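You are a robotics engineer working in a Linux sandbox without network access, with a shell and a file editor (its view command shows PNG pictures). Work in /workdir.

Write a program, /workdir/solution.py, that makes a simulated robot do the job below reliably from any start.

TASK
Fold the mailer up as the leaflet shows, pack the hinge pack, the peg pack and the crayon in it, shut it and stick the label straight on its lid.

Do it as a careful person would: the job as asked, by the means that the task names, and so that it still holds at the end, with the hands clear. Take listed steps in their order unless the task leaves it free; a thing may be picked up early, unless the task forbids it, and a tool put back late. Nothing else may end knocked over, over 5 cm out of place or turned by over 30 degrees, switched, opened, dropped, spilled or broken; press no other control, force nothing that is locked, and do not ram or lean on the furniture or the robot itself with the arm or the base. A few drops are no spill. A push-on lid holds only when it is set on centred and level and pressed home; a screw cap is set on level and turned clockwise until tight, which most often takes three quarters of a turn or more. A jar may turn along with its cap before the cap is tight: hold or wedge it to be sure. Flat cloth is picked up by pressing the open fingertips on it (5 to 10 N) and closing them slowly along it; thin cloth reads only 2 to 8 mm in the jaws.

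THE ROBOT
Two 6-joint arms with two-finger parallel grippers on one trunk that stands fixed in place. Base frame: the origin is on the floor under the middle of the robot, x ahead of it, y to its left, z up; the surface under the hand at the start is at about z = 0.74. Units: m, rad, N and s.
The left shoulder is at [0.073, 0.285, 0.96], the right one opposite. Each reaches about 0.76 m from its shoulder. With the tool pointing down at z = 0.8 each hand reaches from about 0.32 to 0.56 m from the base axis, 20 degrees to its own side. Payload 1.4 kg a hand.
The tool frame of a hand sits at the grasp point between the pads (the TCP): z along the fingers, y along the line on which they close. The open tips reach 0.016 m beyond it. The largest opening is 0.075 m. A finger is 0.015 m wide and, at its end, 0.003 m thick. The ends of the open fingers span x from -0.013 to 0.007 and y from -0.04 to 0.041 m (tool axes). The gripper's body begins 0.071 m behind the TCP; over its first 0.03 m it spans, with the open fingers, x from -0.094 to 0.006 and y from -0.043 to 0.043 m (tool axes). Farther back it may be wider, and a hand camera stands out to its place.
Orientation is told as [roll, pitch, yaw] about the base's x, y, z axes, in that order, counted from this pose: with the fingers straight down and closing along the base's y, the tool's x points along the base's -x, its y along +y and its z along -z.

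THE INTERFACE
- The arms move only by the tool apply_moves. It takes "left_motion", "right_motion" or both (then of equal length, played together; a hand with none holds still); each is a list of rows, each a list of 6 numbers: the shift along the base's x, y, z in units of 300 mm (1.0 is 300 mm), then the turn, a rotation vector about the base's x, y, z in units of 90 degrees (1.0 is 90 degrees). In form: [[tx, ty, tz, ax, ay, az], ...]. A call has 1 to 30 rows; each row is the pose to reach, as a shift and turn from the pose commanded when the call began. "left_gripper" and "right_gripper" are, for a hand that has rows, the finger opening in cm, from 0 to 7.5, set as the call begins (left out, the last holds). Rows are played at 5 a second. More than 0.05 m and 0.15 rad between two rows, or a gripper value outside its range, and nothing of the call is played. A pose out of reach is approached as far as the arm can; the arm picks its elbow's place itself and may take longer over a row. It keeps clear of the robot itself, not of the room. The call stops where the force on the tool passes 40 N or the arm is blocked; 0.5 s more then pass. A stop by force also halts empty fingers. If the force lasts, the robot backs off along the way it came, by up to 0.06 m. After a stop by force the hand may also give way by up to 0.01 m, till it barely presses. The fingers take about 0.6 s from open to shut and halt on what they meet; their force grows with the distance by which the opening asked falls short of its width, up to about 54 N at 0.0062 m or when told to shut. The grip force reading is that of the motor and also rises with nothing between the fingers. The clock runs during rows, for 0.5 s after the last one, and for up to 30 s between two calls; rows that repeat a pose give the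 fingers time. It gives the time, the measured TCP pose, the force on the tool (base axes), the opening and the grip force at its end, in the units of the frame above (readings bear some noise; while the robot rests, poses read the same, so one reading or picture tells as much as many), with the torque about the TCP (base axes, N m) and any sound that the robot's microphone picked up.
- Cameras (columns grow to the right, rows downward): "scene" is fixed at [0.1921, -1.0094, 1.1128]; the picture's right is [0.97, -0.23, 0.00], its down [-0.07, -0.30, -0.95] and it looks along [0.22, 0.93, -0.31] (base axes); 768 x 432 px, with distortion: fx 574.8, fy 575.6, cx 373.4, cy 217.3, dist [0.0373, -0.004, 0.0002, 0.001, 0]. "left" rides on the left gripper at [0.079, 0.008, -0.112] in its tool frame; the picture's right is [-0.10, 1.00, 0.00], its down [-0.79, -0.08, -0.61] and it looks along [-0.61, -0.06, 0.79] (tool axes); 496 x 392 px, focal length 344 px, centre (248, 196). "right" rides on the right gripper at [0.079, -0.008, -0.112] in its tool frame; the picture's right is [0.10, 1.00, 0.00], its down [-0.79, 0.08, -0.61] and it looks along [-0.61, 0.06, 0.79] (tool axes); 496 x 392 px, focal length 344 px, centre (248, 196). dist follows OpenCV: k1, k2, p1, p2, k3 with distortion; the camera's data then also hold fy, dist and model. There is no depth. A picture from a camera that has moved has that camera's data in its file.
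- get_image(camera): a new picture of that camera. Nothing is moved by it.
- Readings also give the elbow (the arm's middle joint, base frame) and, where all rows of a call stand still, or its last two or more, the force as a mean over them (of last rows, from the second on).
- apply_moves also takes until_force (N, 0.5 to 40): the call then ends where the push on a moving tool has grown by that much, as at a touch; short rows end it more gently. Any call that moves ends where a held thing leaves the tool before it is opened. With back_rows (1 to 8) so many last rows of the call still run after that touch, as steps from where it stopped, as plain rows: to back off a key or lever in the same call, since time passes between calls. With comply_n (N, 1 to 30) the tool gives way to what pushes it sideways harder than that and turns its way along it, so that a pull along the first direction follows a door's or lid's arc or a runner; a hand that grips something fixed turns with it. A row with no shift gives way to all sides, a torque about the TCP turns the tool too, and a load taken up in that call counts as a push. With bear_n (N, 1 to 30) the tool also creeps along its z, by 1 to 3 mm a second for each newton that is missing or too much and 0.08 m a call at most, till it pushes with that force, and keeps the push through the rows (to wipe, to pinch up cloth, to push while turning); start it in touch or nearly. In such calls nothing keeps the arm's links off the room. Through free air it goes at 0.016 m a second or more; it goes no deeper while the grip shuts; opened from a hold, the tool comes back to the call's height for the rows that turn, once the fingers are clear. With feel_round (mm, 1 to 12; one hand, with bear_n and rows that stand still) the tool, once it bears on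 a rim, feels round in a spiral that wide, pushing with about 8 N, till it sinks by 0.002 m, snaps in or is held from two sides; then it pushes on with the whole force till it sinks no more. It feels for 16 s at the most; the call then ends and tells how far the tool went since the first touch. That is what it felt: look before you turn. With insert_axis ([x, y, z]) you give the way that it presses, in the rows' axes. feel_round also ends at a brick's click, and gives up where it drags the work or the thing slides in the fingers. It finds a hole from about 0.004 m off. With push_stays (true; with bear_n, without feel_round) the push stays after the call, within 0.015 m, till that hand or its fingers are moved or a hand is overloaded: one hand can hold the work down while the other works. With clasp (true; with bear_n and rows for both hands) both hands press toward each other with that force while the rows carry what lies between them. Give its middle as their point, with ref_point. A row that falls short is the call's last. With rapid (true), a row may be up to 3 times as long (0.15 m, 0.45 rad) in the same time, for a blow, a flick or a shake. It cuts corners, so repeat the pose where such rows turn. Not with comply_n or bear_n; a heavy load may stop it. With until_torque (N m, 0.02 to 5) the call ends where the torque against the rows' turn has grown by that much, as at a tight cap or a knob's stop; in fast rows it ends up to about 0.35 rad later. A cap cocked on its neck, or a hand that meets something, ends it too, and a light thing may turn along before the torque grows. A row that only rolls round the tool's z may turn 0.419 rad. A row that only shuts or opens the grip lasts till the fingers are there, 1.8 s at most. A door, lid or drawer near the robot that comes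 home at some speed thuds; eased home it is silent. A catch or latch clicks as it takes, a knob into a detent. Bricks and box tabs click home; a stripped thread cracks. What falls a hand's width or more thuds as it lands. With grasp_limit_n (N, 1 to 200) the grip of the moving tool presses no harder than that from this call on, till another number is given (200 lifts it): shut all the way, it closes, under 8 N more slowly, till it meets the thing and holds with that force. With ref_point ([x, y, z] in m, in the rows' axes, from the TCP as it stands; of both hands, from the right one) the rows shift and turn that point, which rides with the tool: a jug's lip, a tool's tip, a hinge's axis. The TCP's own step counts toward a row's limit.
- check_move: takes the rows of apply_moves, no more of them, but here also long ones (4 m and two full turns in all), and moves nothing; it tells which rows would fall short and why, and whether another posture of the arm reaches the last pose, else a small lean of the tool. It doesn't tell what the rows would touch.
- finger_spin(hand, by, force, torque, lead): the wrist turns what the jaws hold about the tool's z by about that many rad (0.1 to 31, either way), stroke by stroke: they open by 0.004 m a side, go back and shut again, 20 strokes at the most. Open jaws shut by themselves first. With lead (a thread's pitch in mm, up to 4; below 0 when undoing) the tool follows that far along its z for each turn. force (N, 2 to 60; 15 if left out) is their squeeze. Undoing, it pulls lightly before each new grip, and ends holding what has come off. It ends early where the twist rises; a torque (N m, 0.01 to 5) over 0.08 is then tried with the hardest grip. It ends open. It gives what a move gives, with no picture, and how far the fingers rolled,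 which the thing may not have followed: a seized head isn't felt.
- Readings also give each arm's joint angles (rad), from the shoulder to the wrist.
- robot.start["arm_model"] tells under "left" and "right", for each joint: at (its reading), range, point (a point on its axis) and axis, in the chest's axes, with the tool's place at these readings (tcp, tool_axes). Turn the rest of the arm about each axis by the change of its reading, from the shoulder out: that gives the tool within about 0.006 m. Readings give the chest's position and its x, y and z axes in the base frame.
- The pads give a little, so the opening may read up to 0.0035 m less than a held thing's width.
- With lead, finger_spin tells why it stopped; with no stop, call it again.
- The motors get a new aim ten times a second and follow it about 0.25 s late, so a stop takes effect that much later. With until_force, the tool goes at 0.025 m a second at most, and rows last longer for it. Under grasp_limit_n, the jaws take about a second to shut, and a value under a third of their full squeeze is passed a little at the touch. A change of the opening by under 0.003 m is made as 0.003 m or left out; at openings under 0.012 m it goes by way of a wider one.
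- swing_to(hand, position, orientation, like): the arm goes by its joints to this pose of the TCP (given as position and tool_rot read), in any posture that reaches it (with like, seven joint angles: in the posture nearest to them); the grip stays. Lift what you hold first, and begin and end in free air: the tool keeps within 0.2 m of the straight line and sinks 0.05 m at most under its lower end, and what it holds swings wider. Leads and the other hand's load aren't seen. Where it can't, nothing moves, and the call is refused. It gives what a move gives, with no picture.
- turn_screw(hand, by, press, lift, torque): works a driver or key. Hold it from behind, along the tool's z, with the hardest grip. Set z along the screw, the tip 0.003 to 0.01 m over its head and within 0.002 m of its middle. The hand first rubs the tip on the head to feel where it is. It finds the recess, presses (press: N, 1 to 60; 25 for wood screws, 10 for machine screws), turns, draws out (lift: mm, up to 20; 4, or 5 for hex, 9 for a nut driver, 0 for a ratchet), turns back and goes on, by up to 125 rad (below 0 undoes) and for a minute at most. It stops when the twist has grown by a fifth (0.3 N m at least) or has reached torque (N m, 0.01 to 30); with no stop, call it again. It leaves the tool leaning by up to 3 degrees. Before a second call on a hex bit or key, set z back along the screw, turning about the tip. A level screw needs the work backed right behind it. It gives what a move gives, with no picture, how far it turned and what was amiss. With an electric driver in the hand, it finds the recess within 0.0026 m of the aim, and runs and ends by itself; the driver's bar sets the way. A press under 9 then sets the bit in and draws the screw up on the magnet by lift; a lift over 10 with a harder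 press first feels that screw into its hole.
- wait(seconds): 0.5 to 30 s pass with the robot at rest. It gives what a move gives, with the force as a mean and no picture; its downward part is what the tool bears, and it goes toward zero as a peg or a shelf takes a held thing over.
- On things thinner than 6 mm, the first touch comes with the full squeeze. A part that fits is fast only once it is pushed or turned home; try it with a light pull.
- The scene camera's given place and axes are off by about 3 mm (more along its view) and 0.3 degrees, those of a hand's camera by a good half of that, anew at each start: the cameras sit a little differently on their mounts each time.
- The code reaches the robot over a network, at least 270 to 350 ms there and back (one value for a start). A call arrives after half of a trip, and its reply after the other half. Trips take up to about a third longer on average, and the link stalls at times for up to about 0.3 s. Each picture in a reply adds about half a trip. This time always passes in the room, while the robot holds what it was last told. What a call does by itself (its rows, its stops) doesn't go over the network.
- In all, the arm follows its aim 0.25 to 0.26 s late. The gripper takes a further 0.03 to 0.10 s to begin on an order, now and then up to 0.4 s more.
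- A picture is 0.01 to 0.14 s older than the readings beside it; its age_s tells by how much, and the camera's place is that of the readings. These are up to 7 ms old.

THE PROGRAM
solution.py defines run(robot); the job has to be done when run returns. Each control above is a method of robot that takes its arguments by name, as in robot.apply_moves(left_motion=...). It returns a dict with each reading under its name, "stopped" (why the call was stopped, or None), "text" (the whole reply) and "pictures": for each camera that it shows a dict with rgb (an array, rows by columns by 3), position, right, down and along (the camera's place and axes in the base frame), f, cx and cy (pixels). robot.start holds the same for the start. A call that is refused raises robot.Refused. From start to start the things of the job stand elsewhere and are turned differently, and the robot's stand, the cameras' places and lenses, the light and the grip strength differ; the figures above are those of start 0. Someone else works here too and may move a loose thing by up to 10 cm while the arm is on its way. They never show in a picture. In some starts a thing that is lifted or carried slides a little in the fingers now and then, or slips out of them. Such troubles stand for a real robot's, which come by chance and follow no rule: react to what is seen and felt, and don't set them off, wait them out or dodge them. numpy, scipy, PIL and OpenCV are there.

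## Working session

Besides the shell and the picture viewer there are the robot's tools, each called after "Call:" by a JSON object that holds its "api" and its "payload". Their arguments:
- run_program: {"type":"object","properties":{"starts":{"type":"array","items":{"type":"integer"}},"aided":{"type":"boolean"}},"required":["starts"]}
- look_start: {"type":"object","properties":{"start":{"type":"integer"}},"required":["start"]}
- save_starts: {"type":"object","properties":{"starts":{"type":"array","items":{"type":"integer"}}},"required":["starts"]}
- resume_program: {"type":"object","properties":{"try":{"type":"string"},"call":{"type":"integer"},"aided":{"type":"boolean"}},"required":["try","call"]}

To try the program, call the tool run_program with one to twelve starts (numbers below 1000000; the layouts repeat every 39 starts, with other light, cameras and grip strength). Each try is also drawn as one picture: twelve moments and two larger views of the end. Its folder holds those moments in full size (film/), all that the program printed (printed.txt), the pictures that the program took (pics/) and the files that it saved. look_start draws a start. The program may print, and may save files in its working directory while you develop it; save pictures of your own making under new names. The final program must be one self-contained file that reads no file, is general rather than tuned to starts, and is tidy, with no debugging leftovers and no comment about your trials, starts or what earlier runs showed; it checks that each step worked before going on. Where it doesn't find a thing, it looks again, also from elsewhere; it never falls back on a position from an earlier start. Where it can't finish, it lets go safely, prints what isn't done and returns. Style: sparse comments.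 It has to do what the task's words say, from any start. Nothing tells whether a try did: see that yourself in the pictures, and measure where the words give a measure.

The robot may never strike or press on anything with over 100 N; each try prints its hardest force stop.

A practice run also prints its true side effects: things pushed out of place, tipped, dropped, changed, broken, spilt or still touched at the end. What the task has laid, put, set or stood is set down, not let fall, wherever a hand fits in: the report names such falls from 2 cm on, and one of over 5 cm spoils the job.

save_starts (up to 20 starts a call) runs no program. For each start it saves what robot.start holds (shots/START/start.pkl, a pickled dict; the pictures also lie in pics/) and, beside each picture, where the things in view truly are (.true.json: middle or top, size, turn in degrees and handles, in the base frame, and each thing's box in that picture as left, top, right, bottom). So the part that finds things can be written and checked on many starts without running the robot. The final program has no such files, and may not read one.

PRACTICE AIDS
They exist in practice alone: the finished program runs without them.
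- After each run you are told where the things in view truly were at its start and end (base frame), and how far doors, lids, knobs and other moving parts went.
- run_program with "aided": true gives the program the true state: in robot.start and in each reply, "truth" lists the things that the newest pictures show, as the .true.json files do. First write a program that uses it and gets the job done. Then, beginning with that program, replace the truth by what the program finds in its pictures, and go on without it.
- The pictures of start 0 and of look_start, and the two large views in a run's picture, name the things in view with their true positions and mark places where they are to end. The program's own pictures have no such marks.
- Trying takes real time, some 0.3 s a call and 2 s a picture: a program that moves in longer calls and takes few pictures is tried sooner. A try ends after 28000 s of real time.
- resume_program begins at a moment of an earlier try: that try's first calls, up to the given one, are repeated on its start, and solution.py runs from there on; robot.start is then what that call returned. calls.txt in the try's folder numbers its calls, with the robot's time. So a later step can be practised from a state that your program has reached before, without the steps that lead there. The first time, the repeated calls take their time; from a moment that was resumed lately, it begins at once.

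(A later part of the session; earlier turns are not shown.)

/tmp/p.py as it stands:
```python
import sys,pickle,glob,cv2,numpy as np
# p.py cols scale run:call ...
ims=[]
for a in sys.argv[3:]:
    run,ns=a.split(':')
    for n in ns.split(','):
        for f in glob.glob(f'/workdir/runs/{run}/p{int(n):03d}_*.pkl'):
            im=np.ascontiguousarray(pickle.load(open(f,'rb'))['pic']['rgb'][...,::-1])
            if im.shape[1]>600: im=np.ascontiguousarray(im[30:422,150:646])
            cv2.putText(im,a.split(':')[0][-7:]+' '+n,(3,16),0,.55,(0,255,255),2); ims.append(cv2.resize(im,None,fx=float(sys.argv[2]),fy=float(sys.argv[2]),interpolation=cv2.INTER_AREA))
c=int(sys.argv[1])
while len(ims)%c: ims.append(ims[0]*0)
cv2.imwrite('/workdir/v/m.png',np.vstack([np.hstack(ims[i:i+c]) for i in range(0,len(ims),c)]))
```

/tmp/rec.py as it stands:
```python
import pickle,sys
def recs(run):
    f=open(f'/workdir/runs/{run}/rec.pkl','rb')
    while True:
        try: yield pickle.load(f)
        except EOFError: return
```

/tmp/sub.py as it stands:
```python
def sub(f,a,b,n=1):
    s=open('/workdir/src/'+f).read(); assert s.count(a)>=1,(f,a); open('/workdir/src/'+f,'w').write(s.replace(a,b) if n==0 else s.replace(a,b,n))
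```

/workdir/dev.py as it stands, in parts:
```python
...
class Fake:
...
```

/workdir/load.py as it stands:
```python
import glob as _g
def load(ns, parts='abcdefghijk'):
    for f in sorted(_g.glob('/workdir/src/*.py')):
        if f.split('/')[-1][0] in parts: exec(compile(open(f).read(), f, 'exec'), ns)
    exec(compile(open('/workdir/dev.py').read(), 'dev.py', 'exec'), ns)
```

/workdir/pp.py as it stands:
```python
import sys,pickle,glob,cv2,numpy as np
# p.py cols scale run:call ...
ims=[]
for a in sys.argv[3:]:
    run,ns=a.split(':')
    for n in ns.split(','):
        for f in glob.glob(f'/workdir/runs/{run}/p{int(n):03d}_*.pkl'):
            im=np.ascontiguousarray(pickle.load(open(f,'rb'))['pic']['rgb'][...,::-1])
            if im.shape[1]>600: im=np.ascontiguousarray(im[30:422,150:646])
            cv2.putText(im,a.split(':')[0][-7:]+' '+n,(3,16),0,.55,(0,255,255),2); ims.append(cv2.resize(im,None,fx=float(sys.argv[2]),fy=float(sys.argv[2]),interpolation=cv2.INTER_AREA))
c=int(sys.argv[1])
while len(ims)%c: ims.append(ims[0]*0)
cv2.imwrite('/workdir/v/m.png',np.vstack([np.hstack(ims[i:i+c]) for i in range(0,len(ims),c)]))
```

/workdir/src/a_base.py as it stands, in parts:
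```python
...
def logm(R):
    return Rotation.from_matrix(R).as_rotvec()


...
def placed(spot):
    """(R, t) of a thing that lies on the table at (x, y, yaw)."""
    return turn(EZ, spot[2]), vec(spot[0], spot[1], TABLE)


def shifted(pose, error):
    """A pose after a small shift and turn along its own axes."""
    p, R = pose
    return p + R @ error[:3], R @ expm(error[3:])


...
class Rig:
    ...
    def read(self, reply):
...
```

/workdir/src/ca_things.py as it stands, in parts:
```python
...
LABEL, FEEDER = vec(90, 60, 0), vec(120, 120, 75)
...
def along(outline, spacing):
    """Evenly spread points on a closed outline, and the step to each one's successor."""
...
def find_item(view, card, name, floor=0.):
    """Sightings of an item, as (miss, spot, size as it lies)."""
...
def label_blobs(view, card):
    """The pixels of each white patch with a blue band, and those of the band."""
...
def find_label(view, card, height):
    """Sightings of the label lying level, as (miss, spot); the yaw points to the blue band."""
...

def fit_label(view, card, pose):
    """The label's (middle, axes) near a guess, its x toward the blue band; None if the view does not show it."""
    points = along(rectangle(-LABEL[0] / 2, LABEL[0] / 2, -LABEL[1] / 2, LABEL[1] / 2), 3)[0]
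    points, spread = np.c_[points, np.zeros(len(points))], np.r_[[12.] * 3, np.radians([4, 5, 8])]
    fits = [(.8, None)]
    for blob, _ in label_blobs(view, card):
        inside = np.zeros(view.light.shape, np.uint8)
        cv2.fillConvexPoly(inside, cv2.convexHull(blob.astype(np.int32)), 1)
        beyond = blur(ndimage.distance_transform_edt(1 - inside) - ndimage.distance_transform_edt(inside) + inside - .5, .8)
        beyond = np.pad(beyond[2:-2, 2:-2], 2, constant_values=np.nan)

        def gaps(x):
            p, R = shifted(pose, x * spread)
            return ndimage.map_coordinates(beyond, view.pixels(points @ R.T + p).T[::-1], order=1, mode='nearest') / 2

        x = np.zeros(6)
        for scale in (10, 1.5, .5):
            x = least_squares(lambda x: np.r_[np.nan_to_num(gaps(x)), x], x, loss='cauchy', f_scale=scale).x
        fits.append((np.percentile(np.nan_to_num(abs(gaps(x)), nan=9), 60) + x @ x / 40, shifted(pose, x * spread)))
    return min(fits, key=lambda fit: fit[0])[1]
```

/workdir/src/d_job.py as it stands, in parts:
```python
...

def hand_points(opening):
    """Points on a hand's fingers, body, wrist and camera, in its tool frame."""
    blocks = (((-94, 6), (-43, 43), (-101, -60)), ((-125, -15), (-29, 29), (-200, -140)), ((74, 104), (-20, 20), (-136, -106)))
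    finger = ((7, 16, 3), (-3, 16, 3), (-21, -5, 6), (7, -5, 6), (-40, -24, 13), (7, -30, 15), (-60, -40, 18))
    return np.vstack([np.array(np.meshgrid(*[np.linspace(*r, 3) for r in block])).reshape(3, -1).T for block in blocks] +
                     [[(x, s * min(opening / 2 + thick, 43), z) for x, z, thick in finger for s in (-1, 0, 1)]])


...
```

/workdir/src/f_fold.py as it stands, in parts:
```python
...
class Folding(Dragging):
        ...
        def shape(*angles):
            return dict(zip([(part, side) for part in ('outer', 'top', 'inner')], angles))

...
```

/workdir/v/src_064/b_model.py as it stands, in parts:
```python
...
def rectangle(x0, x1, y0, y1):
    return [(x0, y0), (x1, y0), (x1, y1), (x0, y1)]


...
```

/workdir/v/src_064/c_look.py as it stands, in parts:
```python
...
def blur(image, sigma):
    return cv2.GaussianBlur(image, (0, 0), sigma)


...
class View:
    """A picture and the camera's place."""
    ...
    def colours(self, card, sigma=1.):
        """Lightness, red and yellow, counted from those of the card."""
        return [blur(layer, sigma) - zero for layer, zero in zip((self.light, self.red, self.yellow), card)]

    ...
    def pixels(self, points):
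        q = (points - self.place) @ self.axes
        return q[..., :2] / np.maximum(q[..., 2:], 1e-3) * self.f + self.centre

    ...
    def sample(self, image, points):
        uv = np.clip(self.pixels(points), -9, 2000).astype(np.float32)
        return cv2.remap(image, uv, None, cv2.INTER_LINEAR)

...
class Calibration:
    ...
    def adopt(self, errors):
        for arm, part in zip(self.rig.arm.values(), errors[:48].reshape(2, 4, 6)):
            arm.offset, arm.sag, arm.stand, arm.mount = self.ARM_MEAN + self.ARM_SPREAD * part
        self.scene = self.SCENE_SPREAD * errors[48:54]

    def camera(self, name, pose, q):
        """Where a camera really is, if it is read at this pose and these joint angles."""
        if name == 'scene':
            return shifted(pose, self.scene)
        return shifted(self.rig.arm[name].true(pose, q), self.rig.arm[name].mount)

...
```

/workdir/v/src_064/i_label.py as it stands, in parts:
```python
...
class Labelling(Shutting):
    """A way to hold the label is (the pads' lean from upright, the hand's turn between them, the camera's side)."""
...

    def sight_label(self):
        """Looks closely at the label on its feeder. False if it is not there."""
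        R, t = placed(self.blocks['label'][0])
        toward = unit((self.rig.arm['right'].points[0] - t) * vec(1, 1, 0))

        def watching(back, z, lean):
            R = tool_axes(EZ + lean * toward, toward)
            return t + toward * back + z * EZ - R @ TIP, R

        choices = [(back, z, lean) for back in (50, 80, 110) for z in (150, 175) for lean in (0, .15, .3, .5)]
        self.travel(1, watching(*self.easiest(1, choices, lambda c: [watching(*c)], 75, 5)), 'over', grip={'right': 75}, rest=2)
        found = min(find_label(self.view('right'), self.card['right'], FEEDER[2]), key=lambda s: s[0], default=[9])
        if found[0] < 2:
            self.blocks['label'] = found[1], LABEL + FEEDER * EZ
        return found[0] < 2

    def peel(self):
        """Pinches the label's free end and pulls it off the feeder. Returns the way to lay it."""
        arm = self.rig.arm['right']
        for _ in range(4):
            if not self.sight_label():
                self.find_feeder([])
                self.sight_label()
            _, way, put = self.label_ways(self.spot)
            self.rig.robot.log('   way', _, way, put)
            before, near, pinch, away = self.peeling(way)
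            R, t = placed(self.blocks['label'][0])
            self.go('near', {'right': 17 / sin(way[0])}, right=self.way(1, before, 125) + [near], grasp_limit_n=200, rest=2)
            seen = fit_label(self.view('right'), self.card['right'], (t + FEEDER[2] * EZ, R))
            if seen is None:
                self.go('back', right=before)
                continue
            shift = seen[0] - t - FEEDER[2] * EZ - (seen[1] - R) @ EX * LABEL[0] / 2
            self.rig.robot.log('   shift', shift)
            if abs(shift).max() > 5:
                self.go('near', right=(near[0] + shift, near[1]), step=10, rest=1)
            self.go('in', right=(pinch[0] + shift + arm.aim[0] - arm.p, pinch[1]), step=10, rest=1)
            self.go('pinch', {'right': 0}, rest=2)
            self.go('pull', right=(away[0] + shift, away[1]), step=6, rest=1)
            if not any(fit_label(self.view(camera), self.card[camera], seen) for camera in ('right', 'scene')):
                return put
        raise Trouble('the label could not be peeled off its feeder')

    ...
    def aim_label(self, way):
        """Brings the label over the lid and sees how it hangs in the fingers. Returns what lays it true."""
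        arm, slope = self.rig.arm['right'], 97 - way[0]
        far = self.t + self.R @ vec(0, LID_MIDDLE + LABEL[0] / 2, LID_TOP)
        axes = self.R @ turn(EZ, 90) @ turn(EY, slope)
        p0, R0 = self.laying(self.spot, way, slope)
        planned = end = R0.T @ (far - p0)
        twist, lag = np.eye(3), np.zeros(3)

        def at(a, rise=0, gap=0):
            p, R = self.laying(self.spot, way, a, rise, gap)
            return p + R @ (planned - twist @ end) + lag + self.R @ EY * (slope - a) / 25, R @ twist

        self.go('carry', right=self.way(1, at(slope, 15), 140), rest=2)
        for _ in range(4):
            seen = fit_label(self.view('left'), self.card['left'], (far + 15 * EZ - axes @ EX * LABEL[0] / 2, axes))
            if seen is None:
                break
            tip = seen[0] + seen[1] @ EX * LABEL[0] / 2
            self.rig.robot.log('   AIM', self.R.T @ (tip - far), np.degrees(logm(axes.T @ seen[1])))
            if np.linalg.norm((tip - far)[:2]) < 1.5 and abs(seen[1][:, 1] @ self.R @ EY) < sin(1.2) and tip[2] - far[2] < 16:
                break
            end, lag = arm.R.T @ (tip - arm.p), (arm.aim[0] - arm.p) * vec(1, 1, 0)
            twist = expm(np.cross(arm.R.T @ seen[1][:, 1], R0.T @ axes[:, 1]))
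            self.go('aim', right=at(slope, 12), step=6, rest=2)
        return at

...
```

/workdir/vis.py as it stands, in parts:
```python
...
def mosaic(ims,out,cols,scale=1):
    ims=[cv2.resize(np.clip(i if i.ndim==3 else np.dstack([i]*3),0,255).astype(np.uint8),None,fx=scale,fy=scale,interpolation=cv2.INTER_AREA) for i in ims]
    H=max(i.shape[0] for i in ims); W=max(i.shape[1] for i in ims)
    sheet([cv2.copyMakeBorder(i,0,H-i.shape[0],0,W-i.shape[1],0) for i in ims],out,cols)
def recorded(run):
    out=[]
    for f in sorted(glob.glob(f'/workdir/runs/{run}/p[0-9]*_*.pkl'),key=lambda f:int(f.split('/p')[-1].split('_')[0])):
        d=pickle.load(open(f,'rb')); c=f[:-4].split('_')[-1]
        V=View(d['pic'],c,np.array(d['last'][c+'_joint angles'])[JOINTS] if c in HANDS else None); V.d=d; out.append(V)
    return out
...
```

```bash
cd /workdir; cat /tmp/lb.py; python pp.py 3 .8 065_start6:423,425,430,435,441,455; ls runs/065_start6/film
```

```text
exec(open('/workdir/vis.py').read())
run=sys.argv[1]; ns=list(map(int,sys.argv[2].split(',')))
ck=pickle.load(open(f'/workdir/runs/{run}/ck_done.pkl','rb'))
class F(Fake):
    def __init__(z): Fake.__init__(z,25); z.start=dict(z.start,**ck['start'])
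j=Labelling(F()); j.__dict__.update(ck['job']); j.calibration.adopt(j.errors_); ims=[]
for V in recorded(run):
    n=V.d['n']
    if n not in ns: continue
    V.place,V.axes=j.calibration.camera(*V.reading); V.mask_robot(j.card[V.camera])
    if n==ns[0]:
        sp=j.wireframe.place([V],j.spot,j.angles,7); print(j.spot,sp,j.offset); ims.append(overlay(j.wireframe,V,sp,j.angles)); j.spot=sp; continue
    R=j.R@turn(EZ,90)@turn(EY,42); pose=(j.t+j.R@vec(0,47.5,75)-45*R[:,0],R)
    f=fit_label(V,j.card[V.camera],pose); T=V.d['T']; Rb,tb=boxof(T); print('true',Rb.T@(np.array(T['label']['centre'])*1e3-tb),T['label']['tilt'],T['label']['yaw'])
    im=V.rgb[...,::-1].copy()
    for b,band in label_blobs(V,j.card[V.camera]): cv2.polylines(im,[cv2.convexHull(b.astype(np.int32))],True,(255,0,255),1); print(len(b),len(band))
    if f is not None: print(n,j.R.T@(f[0]-j.t),'far',j.R.T@(f[0]+45*f[1][:,0]-j.t),np.degrees(logm(pose[1].T@f[1])))
    for P,c in((pose,(0,0,255)),(f,(0,255,0))):
        if P is not None: cv2.polylines(im,[np.round(V.pixels(CORNERS[[0,2,6,4]]*LABEL@P[1].T+P[0])*8).astype(np.int32)],True,c,1,16,3)
    ims.append(im)
mosaic(ims,'v/m.png',3,1.)
00_0s.png
01_67s.png
02_149s.png
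03_238s.png
04_334s.png
05_450s.png
06_607s.png
07_690s.png
08_810s.png
09_896s.png
10_1109s.png
11_1171s.png
```

View /workdir/v/m.png

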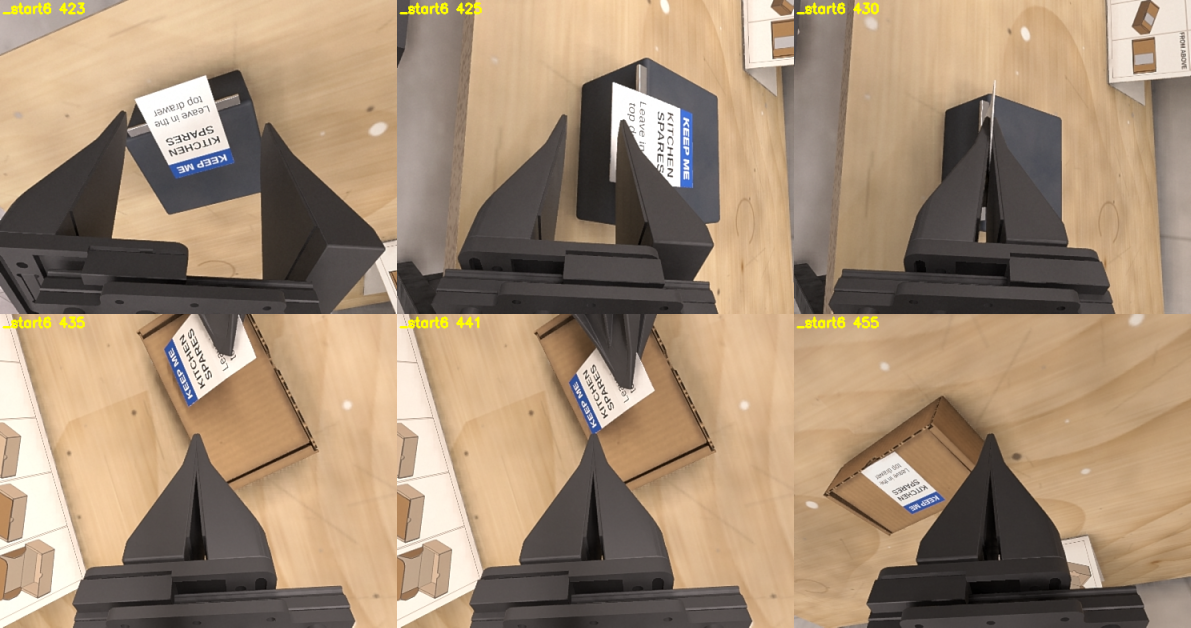

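```bash
cd /workdir; cat vis.py; grep -h shift runs/06[45]*/log.txt | tr -d '\n'; echo; grep -h '   way [0-9]' runs/06[45]*/log.txt | cut -c8-12,24-; cat > /tmp/cr.py <<'E'
exec(open('/workdir/vis.py').read())
run='065_start4'
ck=pickle.load(open(f'/workdir/runs/{run}/ck_survey.pkl','rb'))
class F(Fake):
    def __init__(z): Fake.__init__(z,25); z.start=dict(z.start,**ck['start'])
j=Labelling(F()); j.__dict__.update(ck['job']); j.calibration.adopt(j.errors_); ims=[]
for V in recorded(run):
    n=V.d['n']
    if n>34: break
    V.place,V.axes=j.calibration.camera(*V.reading)
    f=find_item(V,j.card[V.camera],'crayon'); px=V.pixels(vec(475,-532,749)); 
    print(n,V.camera,px,[(round(float(m),1),s) for m,s,_ in f if m<4])
    if (0<px).all() and (px<V.light.shape[::-1]).all() or any(m<2.2 for m,_,_ in f):
        im=V.rgb[...,::-1].copy(); cv2.circle(im,tuple(px.clip(-999,999).astype(int).tolist()),30,(0,255,0)); cv2.putText(im,str(n),(3,20),0,.7,(0,255,255),2); ims.append(cv2.resize(im,(496,392)))
mosaic(ims,'v/m.png',4,.55)
E
python /tmp/cr.py
```

```text
import sys,json; sys.path.insert(0,'/workdir')
from load import load; load(globals())
def shot(s):
    S=pickle.load(open(f'/workdir/shots/{s}/start.pkl','rb')); T={}
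    for g in glob.glob(f'/workdir/shots/{s}/pics/*.true.json'):
        t=json.load(open(g)); t=t['things'] if isinstance(t,dict) else t
        for x in t: T[x['name']]=x
    return S,T
def boxof(T): m=T['mailer']; return turn(EZ,m['yaw']),vec(m['centre'][0]*1e3,m['centre'][1]*1e3,740)
def mosaic(ims,out,cols,scale=1):
    ims=[cv2.resize(np.clip(i if i.ndim==3 else np.dstack([i]*3),0,255).astype(np.uint8),None,fx=scale,fy=scale,interpolation=cv2.INTER_AREA) for i in ims]
    H=max(i.shape[0] for i in ims); W=max(i.shape[1] for i in ims)
    sheet([cv2.copyMakeBorder(i,0,H-i.shape[0],0,W-i.shape[1],0) for i in ims],out,cols)
def recorded(run):
    out=[]
    for f in sorted(glob.glob(f'/workdir/runs/{run}/p[0-9]*_*.pkl'),key=lambda f:int(f.split('/p')[-1].split('_')[0])):
        d=pickle.load(open(f,'rb')); c=f[:-4].split('_')[-1]
        V=View(d['pic'],c,np.array(d['last'][c+'_joint angles'])[JOINTS] if c in HANDS else None); V.d=d; out.append(V)
    return out
def cards(Vs,spot):
    R,t=placed(spot); P=np.array([(x,y,3) for x in np.arange(-80,81,8) for y in np.arange(-100,200,8)],float)[None]@R.T+t; out={}
    for c in('scene',)+HANDS:
        X=np.vstack([V.sample(np.dstack([V.light,V.red,V.yellow,V.brown]),P)[0] for V in Vs if V.camera==c]); out[c]=np.median(X[X[:,3]>.99,:3],0)
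    return out
def overlay(W,V,spot,angles,zoom=1):
    R,t=placed(spot); P,_=W.visible(angles,R.T@(V.place-t)); im=V.rgb[...,::-1].copy(); im[V.clear<.5]//=2; uv=V.pixels(P@R.T+t)
    if V.camera=='scene':
        c=np.clip(V.pixels(t+30*EZ)-(124,110),0,(768-248,432-196)).astype(int); im=cv2.resize(im[c[1]:c[1]+196,c[0]:c[0]+248],None,fx=2,fy=2,interpolation=cv2.INTER_CUBIC); uv=(uv-c+.5)*2-.5
    for u in uv:
        if abs(u).max()<900: cv2.circle(im,tuple(np.round(u*8).astype(int)),6,(255,255,0),-1,16,3)
    return im
def true_angles(T): return {tname(n):x['now'] for n,x in T.items() if n.startswith('mailer') and 'now' in x}
   shift [-1.   3.   0.2]   shift [-3.7  2.1  0.6]   shift [-2.3  2.9  0.8]   shift [-2.1  0.4  2.2]   shift [-4.8 -1.7  4.2]   shift [-1.5  5.   1.2]   shift [ 12.7   9.7 -15.7]   shift [-1.6 -1.1  1.8]   shift [  4.5 -16.8  21. ]   shift [-2.5 -0.4  0.9]   shift [-2.1  1.  -3.4]
7.0 ((55, 0, -1)
6.2417 (55, 0, -1) (55, 0, -1)
6.8098 (55, 0, -1) (55, 0, -1)
5.5132 (55, 0, -1) (55, 0, -1)
6.7518 (55, 0, -1) (55, 0, -1)
5.7278 (45, 0, -1) (55, 0, -1)
1.78753 (36, 45, 1) (55, 45, 1)
6.9327 (55, 0, -1) (55, 0, -1)
4.9201 (45, -15, -1) (55, -15, -1)
4.964 (45, -15, -1) (55, -15, -1)
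6.85  (55, 15, 1)
1 scene [380.5 164.4] [(1.0, array([ 474. , -536.7,   24. ])), (1.1, array([ 474.1, -537.1,   23. ]))]
3 left [ -5736.  -13939.6] []
4 right [221.6 242. ] []
6 left [-4585.2 -3824. ] []
7 right [192.7 247.1] []
9 left [-373.3  190.9] [(2.7, array([901.5, 309.6,   1. ]))]
10 right [ 74.  168.4] [(0.5, array([ 471.7, -538.4,   23. ])), (0.6, array([ 472.2, -538.3,   23. ]))]
12 left [-265.6   81.7] []
13 right [-33.2 134.9] []
15 left [ 60.  296.5] [(1.1, array([ 473.7, -532.1,   27. ])), (1.2, array([ 473. , -530.6,    8. ]))]
16 right [-184.1  -18.2] []
18 left [-24.9 437.8] []
19 right [55.1 45.7] [(0.4, array([ 472.9, -537.9,   24. ])), (0.4, array([ 473.6, -537.8,   24. ]))]
21 left [298.1 338.9] []
22 right [ -214.4 -1953.5] []
24 left [-73.3 232.1] []
25 right [-267.3   80.6] []
26 scene [380.5 164.4] []
28 left [-1011.1  -262.9] []
29 right [ 50.9 124.2] [(0.7, array([ 471.3, -537.8,   24. ])), (0.7, array([ 471.5, -538.1,   23. ]))]
30 scene [380.5 164.4] []
32 left [-4410.6 -3333.8] []
33 right [179.3 186.7] [(0.6, array([ 471.5, -538.5,   24. ])), (0.5, array([ 471.5, -538.7,   25. ]))]
34 scene [380.5 164.4] [(1.7, array([ 473.9, -528.3,   21. ])), (3.6, array([ 474.9, -525.5,   47. ]))]
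```

View /workdir/v/m.png

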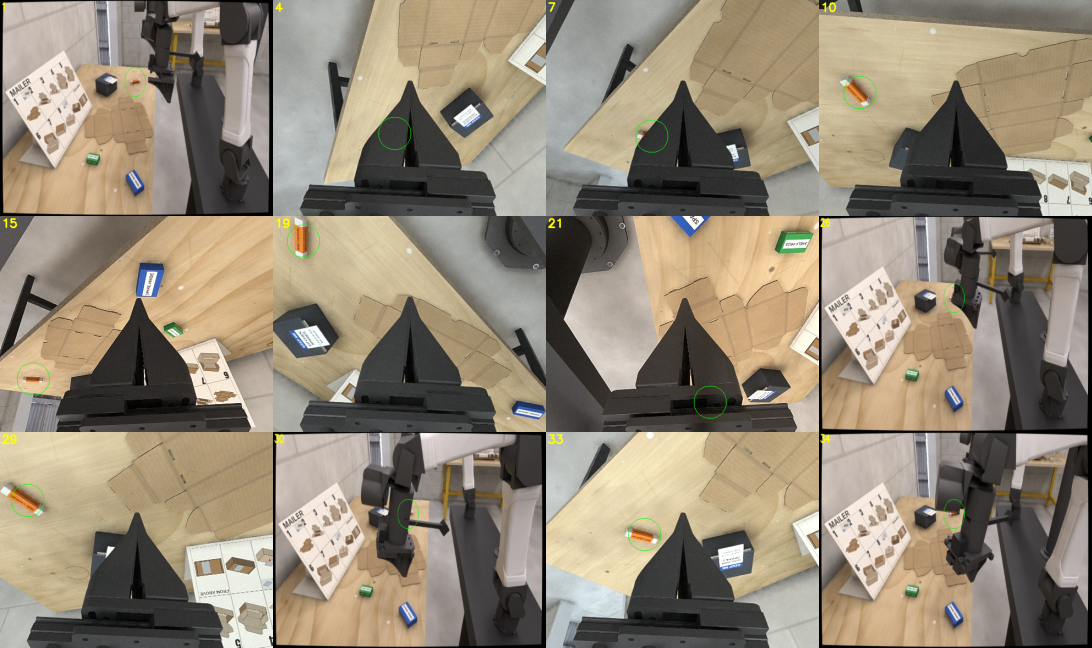

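```bash
cd /workdir; cat > /tmp/cr.py <<'E'
exec(open('/workdir/vis.py').read())
def job(run,name='survey'):
    ck=pickle.load(open(f'/workdir/runs/{run}/ck_{name}.pkl','rb'))
    class F(Fake):
        def __init__(z): Fake.__init__(z,25); z.start=dict(z.start,**ck['start'])
    j=Labelling(F()); j.__dict__.update(ck['job']); j.calibration.adopt(j.errors_); return j
E
cat /tmp/cr.py > /tmp/jb.py; cat >> /tmp/cr.py <<'E'
out={}
for run in sorted(glob.glob('/workdir/runs/06[45]_*')):
    run=run.split('/')[-1]; j=job(run); lab=[]
    for f in sorted(glob.glob(f'/workdir/runs/{run}/p[0-9]*_*.pkl'))[:45]:
        d=pickle.load(open(f,'rb')); c=f[:-4].split('_')[-1]
        V=View(d['pic'],c,np.array(d['last'][c+'_joint angles'])[JOINTS] if c in HANDS else None)
        V.place,V.axes=j.calibration.camera(*V.reading); light,red,yellow=V.colours(j.card[c],.8)
        T=d['T']
        if d['n']<=26 and 'label' in T:
            fs=[m for m,s in find_label(V,j.card[c],75) if np.linalg.norm(s[:2]-np.array(T['label']['centre'][:2])*1e3)<40]
            if fs: lab.append(f'{c[0]}{min(fs):.1f}')
        for name in SIZES:
            if name not in T: continue
            for m,s,z in find_item(V,j.card[c],name):
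                if m>2.2: continue
                e=np.linalg.norm(s[:2]-np.array(T[name]['centre'][:2])*1e3); R,t=placed(s)
                P=(np.dstack(np.meshgrid(np.linspace(-.4,.4,9),np.linspace(-.45,.45,7),1))*(SLEEVE if name=='crayon' else z))@R.T+t
                r,y=V.sample(red,P),V.sample(yellow,P)
                k=np.percentile(r,70) if name=='crayon' else np.percentile(r,20) if name=='peg pack' else np.percentile(y,20)
                out.setdefault((name,e>45),[]).append(k)
                if e>45: print(run,d['n'],c,name,round(m,1),s,z,round(float(k),2))
    print(run,'label',*lab)
for k,v in out.items(): print(k,len(v),np.round(np.percentile(v,[0,2,10,50,90,98,100]),2).tolist())
E
time python /tmp/cr.py 2>&1 | cut -c1-150
```

```text
064_start1 label r0.7 r4.6 r0.7 r1.2
064_start10 label r1.0 r1.3
064_start13 label s2.1 r3.9 r5.3 r12.9 r1.6 r0.5 r8.6 r4.2 s2.1
064_start14 label s4.0 r1.0 r2.2 r2.0 r0.6 r1.2 r0.6 s3.5
064_start15 label r1.7 r1.8 r1.1 r8.9 r11.6 r1.9
064_start17 label s0.7 r12.0 r6.7 r1.0 r3.8 r1.0 s0.7
064_start2 label r1.4 r0.6 r5.7 r2.6 r1.4
064_start3 label s4.1 r4.9 r8.9 r0.7 r7.6 r1.2 s4.1
064_start5 label r1.1 r6.6 r12.0 r0.6 r0.9 r6.3 r7.3
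065_start0 label s0.9 r1.2 r0.8 r1.1 s0.8
065_start11 label r1.5 r6.3 r1.2 r1.4 l2.1
065_start12 label r1.5 r1.5 r1.5 r1.7 l4.4 l2.8 r2.0
065_start16 label s0.7 r1.1 r0.9 r1.0 r0.7 s0.7
065_start4 58 left crayon 1.8 [770.4 303.8 172. ] [80. 19. 19.] 0.16
065_start4 64 left crayon 1.5 [774.2 304.4 174. ] [80. 19. 19.] 0.16
065_start4 label r1.8
065_start6 label r1.4 r1.8 r4.3 r10.8
065_start7 6 left crayon 2.1 [648.  558.9  40. ] [80. 19. 19.] 0.22
065_start7 label s2.4 r2.0 r0.7 r1.3 l2.8 s1.8
065_start8 15 left crayon 1.5 [ 490.9 -238.3  118. ] [80. 19. 19.] 0.38
065_start8 label s1.0 r3.8 r2.1 r0.6 r10.9 r1.9 s0.7
065_start9 label r4.8 r3.8 r1.2
('hinge pack', np.False_) 476 [-0.99, -0.98, -0.95, -0.87, -0.57, -0.52, -0.42]
('peg pack', np.False_) 769 [-1.41, -1.26, -1.12, -0.83, -0.53, -0.41, -0.38]
('crayon', np.False_) 470 [0.23, 0.29, 0.32, 0.4, 0.45, 0.49, 0.51]
('crayon', np.True_) 4 [0.16, 0.16, 0.16, 0.19, 0.33, 0.37, 0.38]
real	0m59.523s
user	0m58.742s
sys	0m0.910s
```

```bash
cd /workdir; cat /tmp/jb.py > /tmp/cr.py; cat >> /tmp/cr.py <<'E'
for run in sorted(glob.glob('/workdir/runs/06[45]_*')):
    run=run.split('/')[-1]; j=job(run); lab=[]
    for f in sorted(glob.glob(f'/workdir/runs/{run}/p[0-9]*_*.pkl'))[:22]:
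        d=pickle.load(open(f,'rb')); c=f[:-4].split('_')[-1]
        V=View(d['pic'],c,np.array(d['last'][c+'_joint angles'])[JOINTS] if c in HANDS else None)
        V.place,V.axes=j.calibration.camera(*V.reading); T=d['T']
        if 'label' in T: lab+=[f'{c[0]}{m:.1f}{s.round()}' for m,s in find_label(V,j.card[c],75) if np.linalg.norm(s[:2]-np.array(T['label']['centre'][:2])*1e3)>40 and m<5]
    if lab: print(run,*lab)
E
python /tmp/cr.py | cut -c1-200
cat /tmp/jb.py > /tmp/lf.py; cat >> /tmp/lf.py <<'E'
exec(open('/tmp/rec.py').read())
ims=[]
for run in sorted(glob.glob('/workdir/runs/0[56][0-9]_*')):
    run=run.split('/')[-1]
    if not os.path.exists(f'/workdir/runs/{run}/ck_done.pkl') or run<'060': continue
    L=open(f'/workdir/runs/{run}/log.txt').read(); ms=list(re.finditer(r'(\d+) img right[^\n]*\n   shift (.*)',L))
    for m in ms:
        j=job(run,'done'); n=int(m[1]); d=pickle.load(open(f'/workdir/runs/{run}/p{n:03d}_right.pkl','rb')); j.rig.read(d['last'])
        V=View(d['pic'],'right',np.array(d['last']['right_joint angles'])[JOINTS]); V.place,V.axes=j.calibration.camera(*V.reading)
        R,t=placed(j.blocks['label'][0]); pose=(t+75*EZ,R); im=V.rgb[...,::-1].copy()
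        if hasattr(j,'see_label'):
            j.view=lambda c:V; f=j.see_label('right',pose); im[j.fingers_in(V)>0,1]=90
        else: f=fit_label(V,j.card['right'],pose)
        print(run,m[2],None if f is None else (f[0]-pose[0]-(f[1]-R)@EX*45,np.degrees(logm(R.T@f[1]))))
        for b,band in label_blobs(V,j.card['right']): cv2.polylines(im,[cv2.convexHull(b.astype(np.int32))],True,(255,0,255),1)
        for P,c in((pose,(0,0,255)),(f,(0,255,0))):
            if P is not None: cv2.polylines(im,[np.round(V.pixels(CORNERS[[0,2,6,4]]*LABEL@P[1].T+P[0])*8).astype(np.int32)],True,c,1,16,3)
        ims.append(im[30:300,120:420].copy())
mosaic(ims,'v/m.png',4,1.)
E
python /tmp/lf.py
```

```text
065_start11 s4.9[282. 244.  84.] s4.9[282. 244.  84.]
061_start25 [-1.5  0.3  0.1] (array([-1.5,  0.3,  0.1]), array([ 1.1, -1. , -0.7]))
062_start25 [-0.7  0.5 -0.5] (array([-0.7,  0.5, -0.5]), array([ 1. , -1.2, -1. ]))
064_start17 [-1.   3.   0.2] (array([-1. ,  3. ,  0.2]), array([ 0.6, -0.7, -0.7]))
064_start2 [-3.7  2.1  0.6] (array([-3.7,  2.1,  0.6]), array([ 0.3, -0.7, -0.5]))
065_start0 [-2.3  2.9  0.8] (array([-2.3,  2.9,  0.8]), array([ 0.7, -0.9, -0.6]))
065_start11 [-2.1  0.4  2.2] (array([-2.1,  0.4,  2.2]), array([ 1.3, -1.3, -1.1]))
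065_start12 [-4.8 -1.7  4.2] (array([-4.8, -1.7,  4.2]), array([ 1.3, -0.6, -0. ]))
065_start16 [-1.5  5.   1.2] (array([-1.5,  5. ,  1.2]), array([ 0.7, -0.5, -0.2]))
065_start6 [ 12.7   9.7 -15.7] (array([ 12.7,   9.7, -15.7]), array([-4.2, -3.8, -1.5]))
065_start7 [-1.6 -1.1  1.8] (array([-1.6, -1.1,  1.8]), array([ 1.2, -0.6,  0. ]))
065_start8 [  4.5 -16.8  21. ] (array([  4.8, -17.2,  21. ]), array([ 3.3, 14.6,  9.5]))
065_start8 [-2.5 -0.4  0.9] (array([-2.5, -0.4,  0.9]), array([ 0.4, -1.2,  0.2]))
065_start9 [-2.1  1.  -3.4] (array([-2.1,  1. , -3.4]), array([-1.2, -0.6,  1.7]))
```

View /workdir/v/m.png

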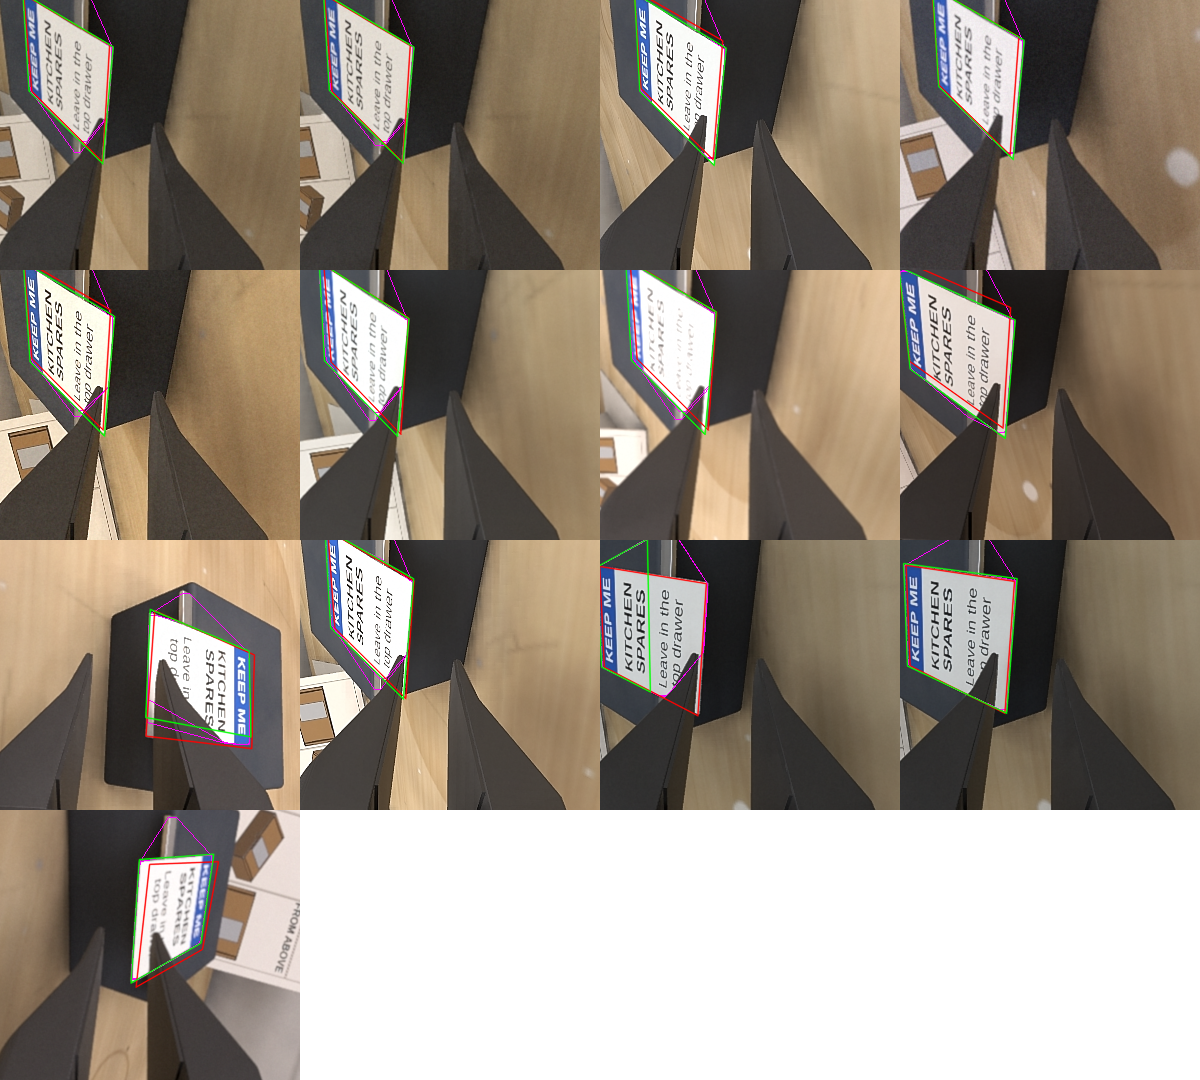

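```bash
cd /workdir; python - <<'E'
exec(open('/tmp/sub.py').read())
s=open('src/ca_things.py').read()
a=s.index("def fit_label(")
s=s[:a]+'''def fit_label(view, card, pose, hidden, sway):
    """The label's (middle, axes) near a guess, its x toward the blue band; None if the view does not show it."""
    points = along(rectangle(-LABEL[0] / 2, LABEL[0] / 2, -LABEL[1] / 2, LABEL[1] / 2), 3)[0]
    points, spread = np.c_[points, np.zeros(len(points))], np.r_[[sway] * 3, np.radians(vec(.35, .4, .65) * sway)]
    fits = [(.8, None)]
    for (blob, _), filled in product(label_blobs(view, card), (False, True)):
        inside = np.zeros(view.light.shape, np.uint8)
        inside[tuple(blob.astype(int).T[::-1])] = 1
        if filled:
            cv2.fillConvexPoly(inside, cv2.convexHull(blob.astype(np.int32)), 1)
        beyond = blur(ndimage.distance_transform_edt(1 - inside) - ndimage.distance_transform_edt(inside) + inside - .5, .8)
        known = np.pad(1. - hidden[3:-3, 3:-3], 3)

        def seen(x):
            p, R = shifted(pose, x * spread)
            pixels = view.pixels(points @ R.T + p).T[::-1]
            return [ndimage.map_coordinates(layer, pixels, order=1, mode='nearest') for layer in (beyond / 2, known)]

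        x = np.zeros(6)
        for scale in (sway, sway / 2, 1.5, .5):
            used = seen(x)[1] > .99
            x = least_squares(lambda x: np.r_[seen(x)[0] * used, x], x, loss='cauchy', f_scale=scale).x
        gaps, used = seen(x)
        if used.mean() > .55:
            fits.append((np.percentile(abs(gaps[used > .5]), 70) + x @ x / 40, shifted(pose, x * spread)))
    return min(fits, key=lambda fit: fit[0])[1]
'''
open('src/ca_things.py','w').write(s)
sub('ca_things.py',"""                continue
            for doubt""","""                continue
            if name == 'crayon' and np.percentile(red[tuple(blob.astype(int).T[::-1])], 80) < .27:
                continue
            for doubt""")
sub('d_job.py','''def hand_points(opening):''','''FINGER = ((7, 16, 3), (-3, 16, 3), (-21, -5, 6), (7, -5, 6), (-40, -24, 13), (7, -30, 15), (-60, -40, 18))


def hand_points(opening):''')
sub('d_job.py',"    finger = ((7, 16, 3), (-3, 16, 3), (-21, -5, 6), (7, -5, 6), (-40, -24, 13), (7, -30, 15), (-60, -40, 18))\n","")
sub('d_job.py',"in finger for","in FINGER for")
sub('i_label.py','''    def sight_label(self):''','''    def fingers_in(self, view):
        """The pixels that the fingers may cover."""
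        mask = np.zeros(view.light.shape, np.uint8)
        for arm, s in product(self.rig.arm.values(), (-1, 1)):
            points = np.array([(x, s * (arm.width / 2 + y), z) for x, z, thick in FINGER for y in (0, thick)]) @ arm.R.T + arm.p
            if ((points - view.place) @ view.axes[:, 2]).min() > 10:
                cv2.fillConvexPoly(mask, cv2.convexHull(view.pixels(points).clip(-2e3, 2e3).astype(np.int32)), 1)
        return cv2.dilate(mask, np.ones((11, 11)))

    def see_label(self, camera, pose, sway=6):
        view = self.view(camera)
        return fit_label(view, self.card[camera], pose, self.fingers_in(view), sway)

    def sight_label(self):''')
sub('i_label.py',"seen = fit_label(self.view('right'), self.card['right'], (t + FEEDER[2] * EZ, R))","seen = self.see_label('right', (t + FEEDER[2] * EZ, R))")
sub('i_label.py',"fit_label(self.view(camera), self.card[camera], seen)","self.see_label(camera, seen)")
sub('i_label.py',"seen = fit_label(self.view('left'), self.card['left'], (far + 15 * EZ - axes @ EX * LABEL[0] / 2, axes))","seen = self.see_label('left', (far + 15 * EZ - axes @ EX * LABEL[0] / 2, axes), 12)")
E
python /tmp/lf.py
```

```text
Traceback (most recent call last):
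  File "/tmp/lf.py", line 18, in <module>
    j.view=lambda c:V; f=j.see_label('right',pose); im[j.fingers_in(V)>0,1]=90
                         ~~~~~~~~~~~^^^^^^^^^^^^^^
  File "/workdir/src/i_label.py", line 69, in see_label
    return fit_label(view, self.card[camera], pose, self.fingers_in(view), sway)
                                                    ~~~~~~~~~~~~~~~^^^^^^
  File "/workdir/src/i_label.py", line 62, in fingers_in
    points = np.array([(x, s * (arm.width / 2 + y), z) for x, z, thick in FINGER for y in (0, thick)]) @ arm.R.T + arm.p
                                                           ^^^^^^^^^^^
ValueError: not enough values to unpack (expected 3, got 2)
```

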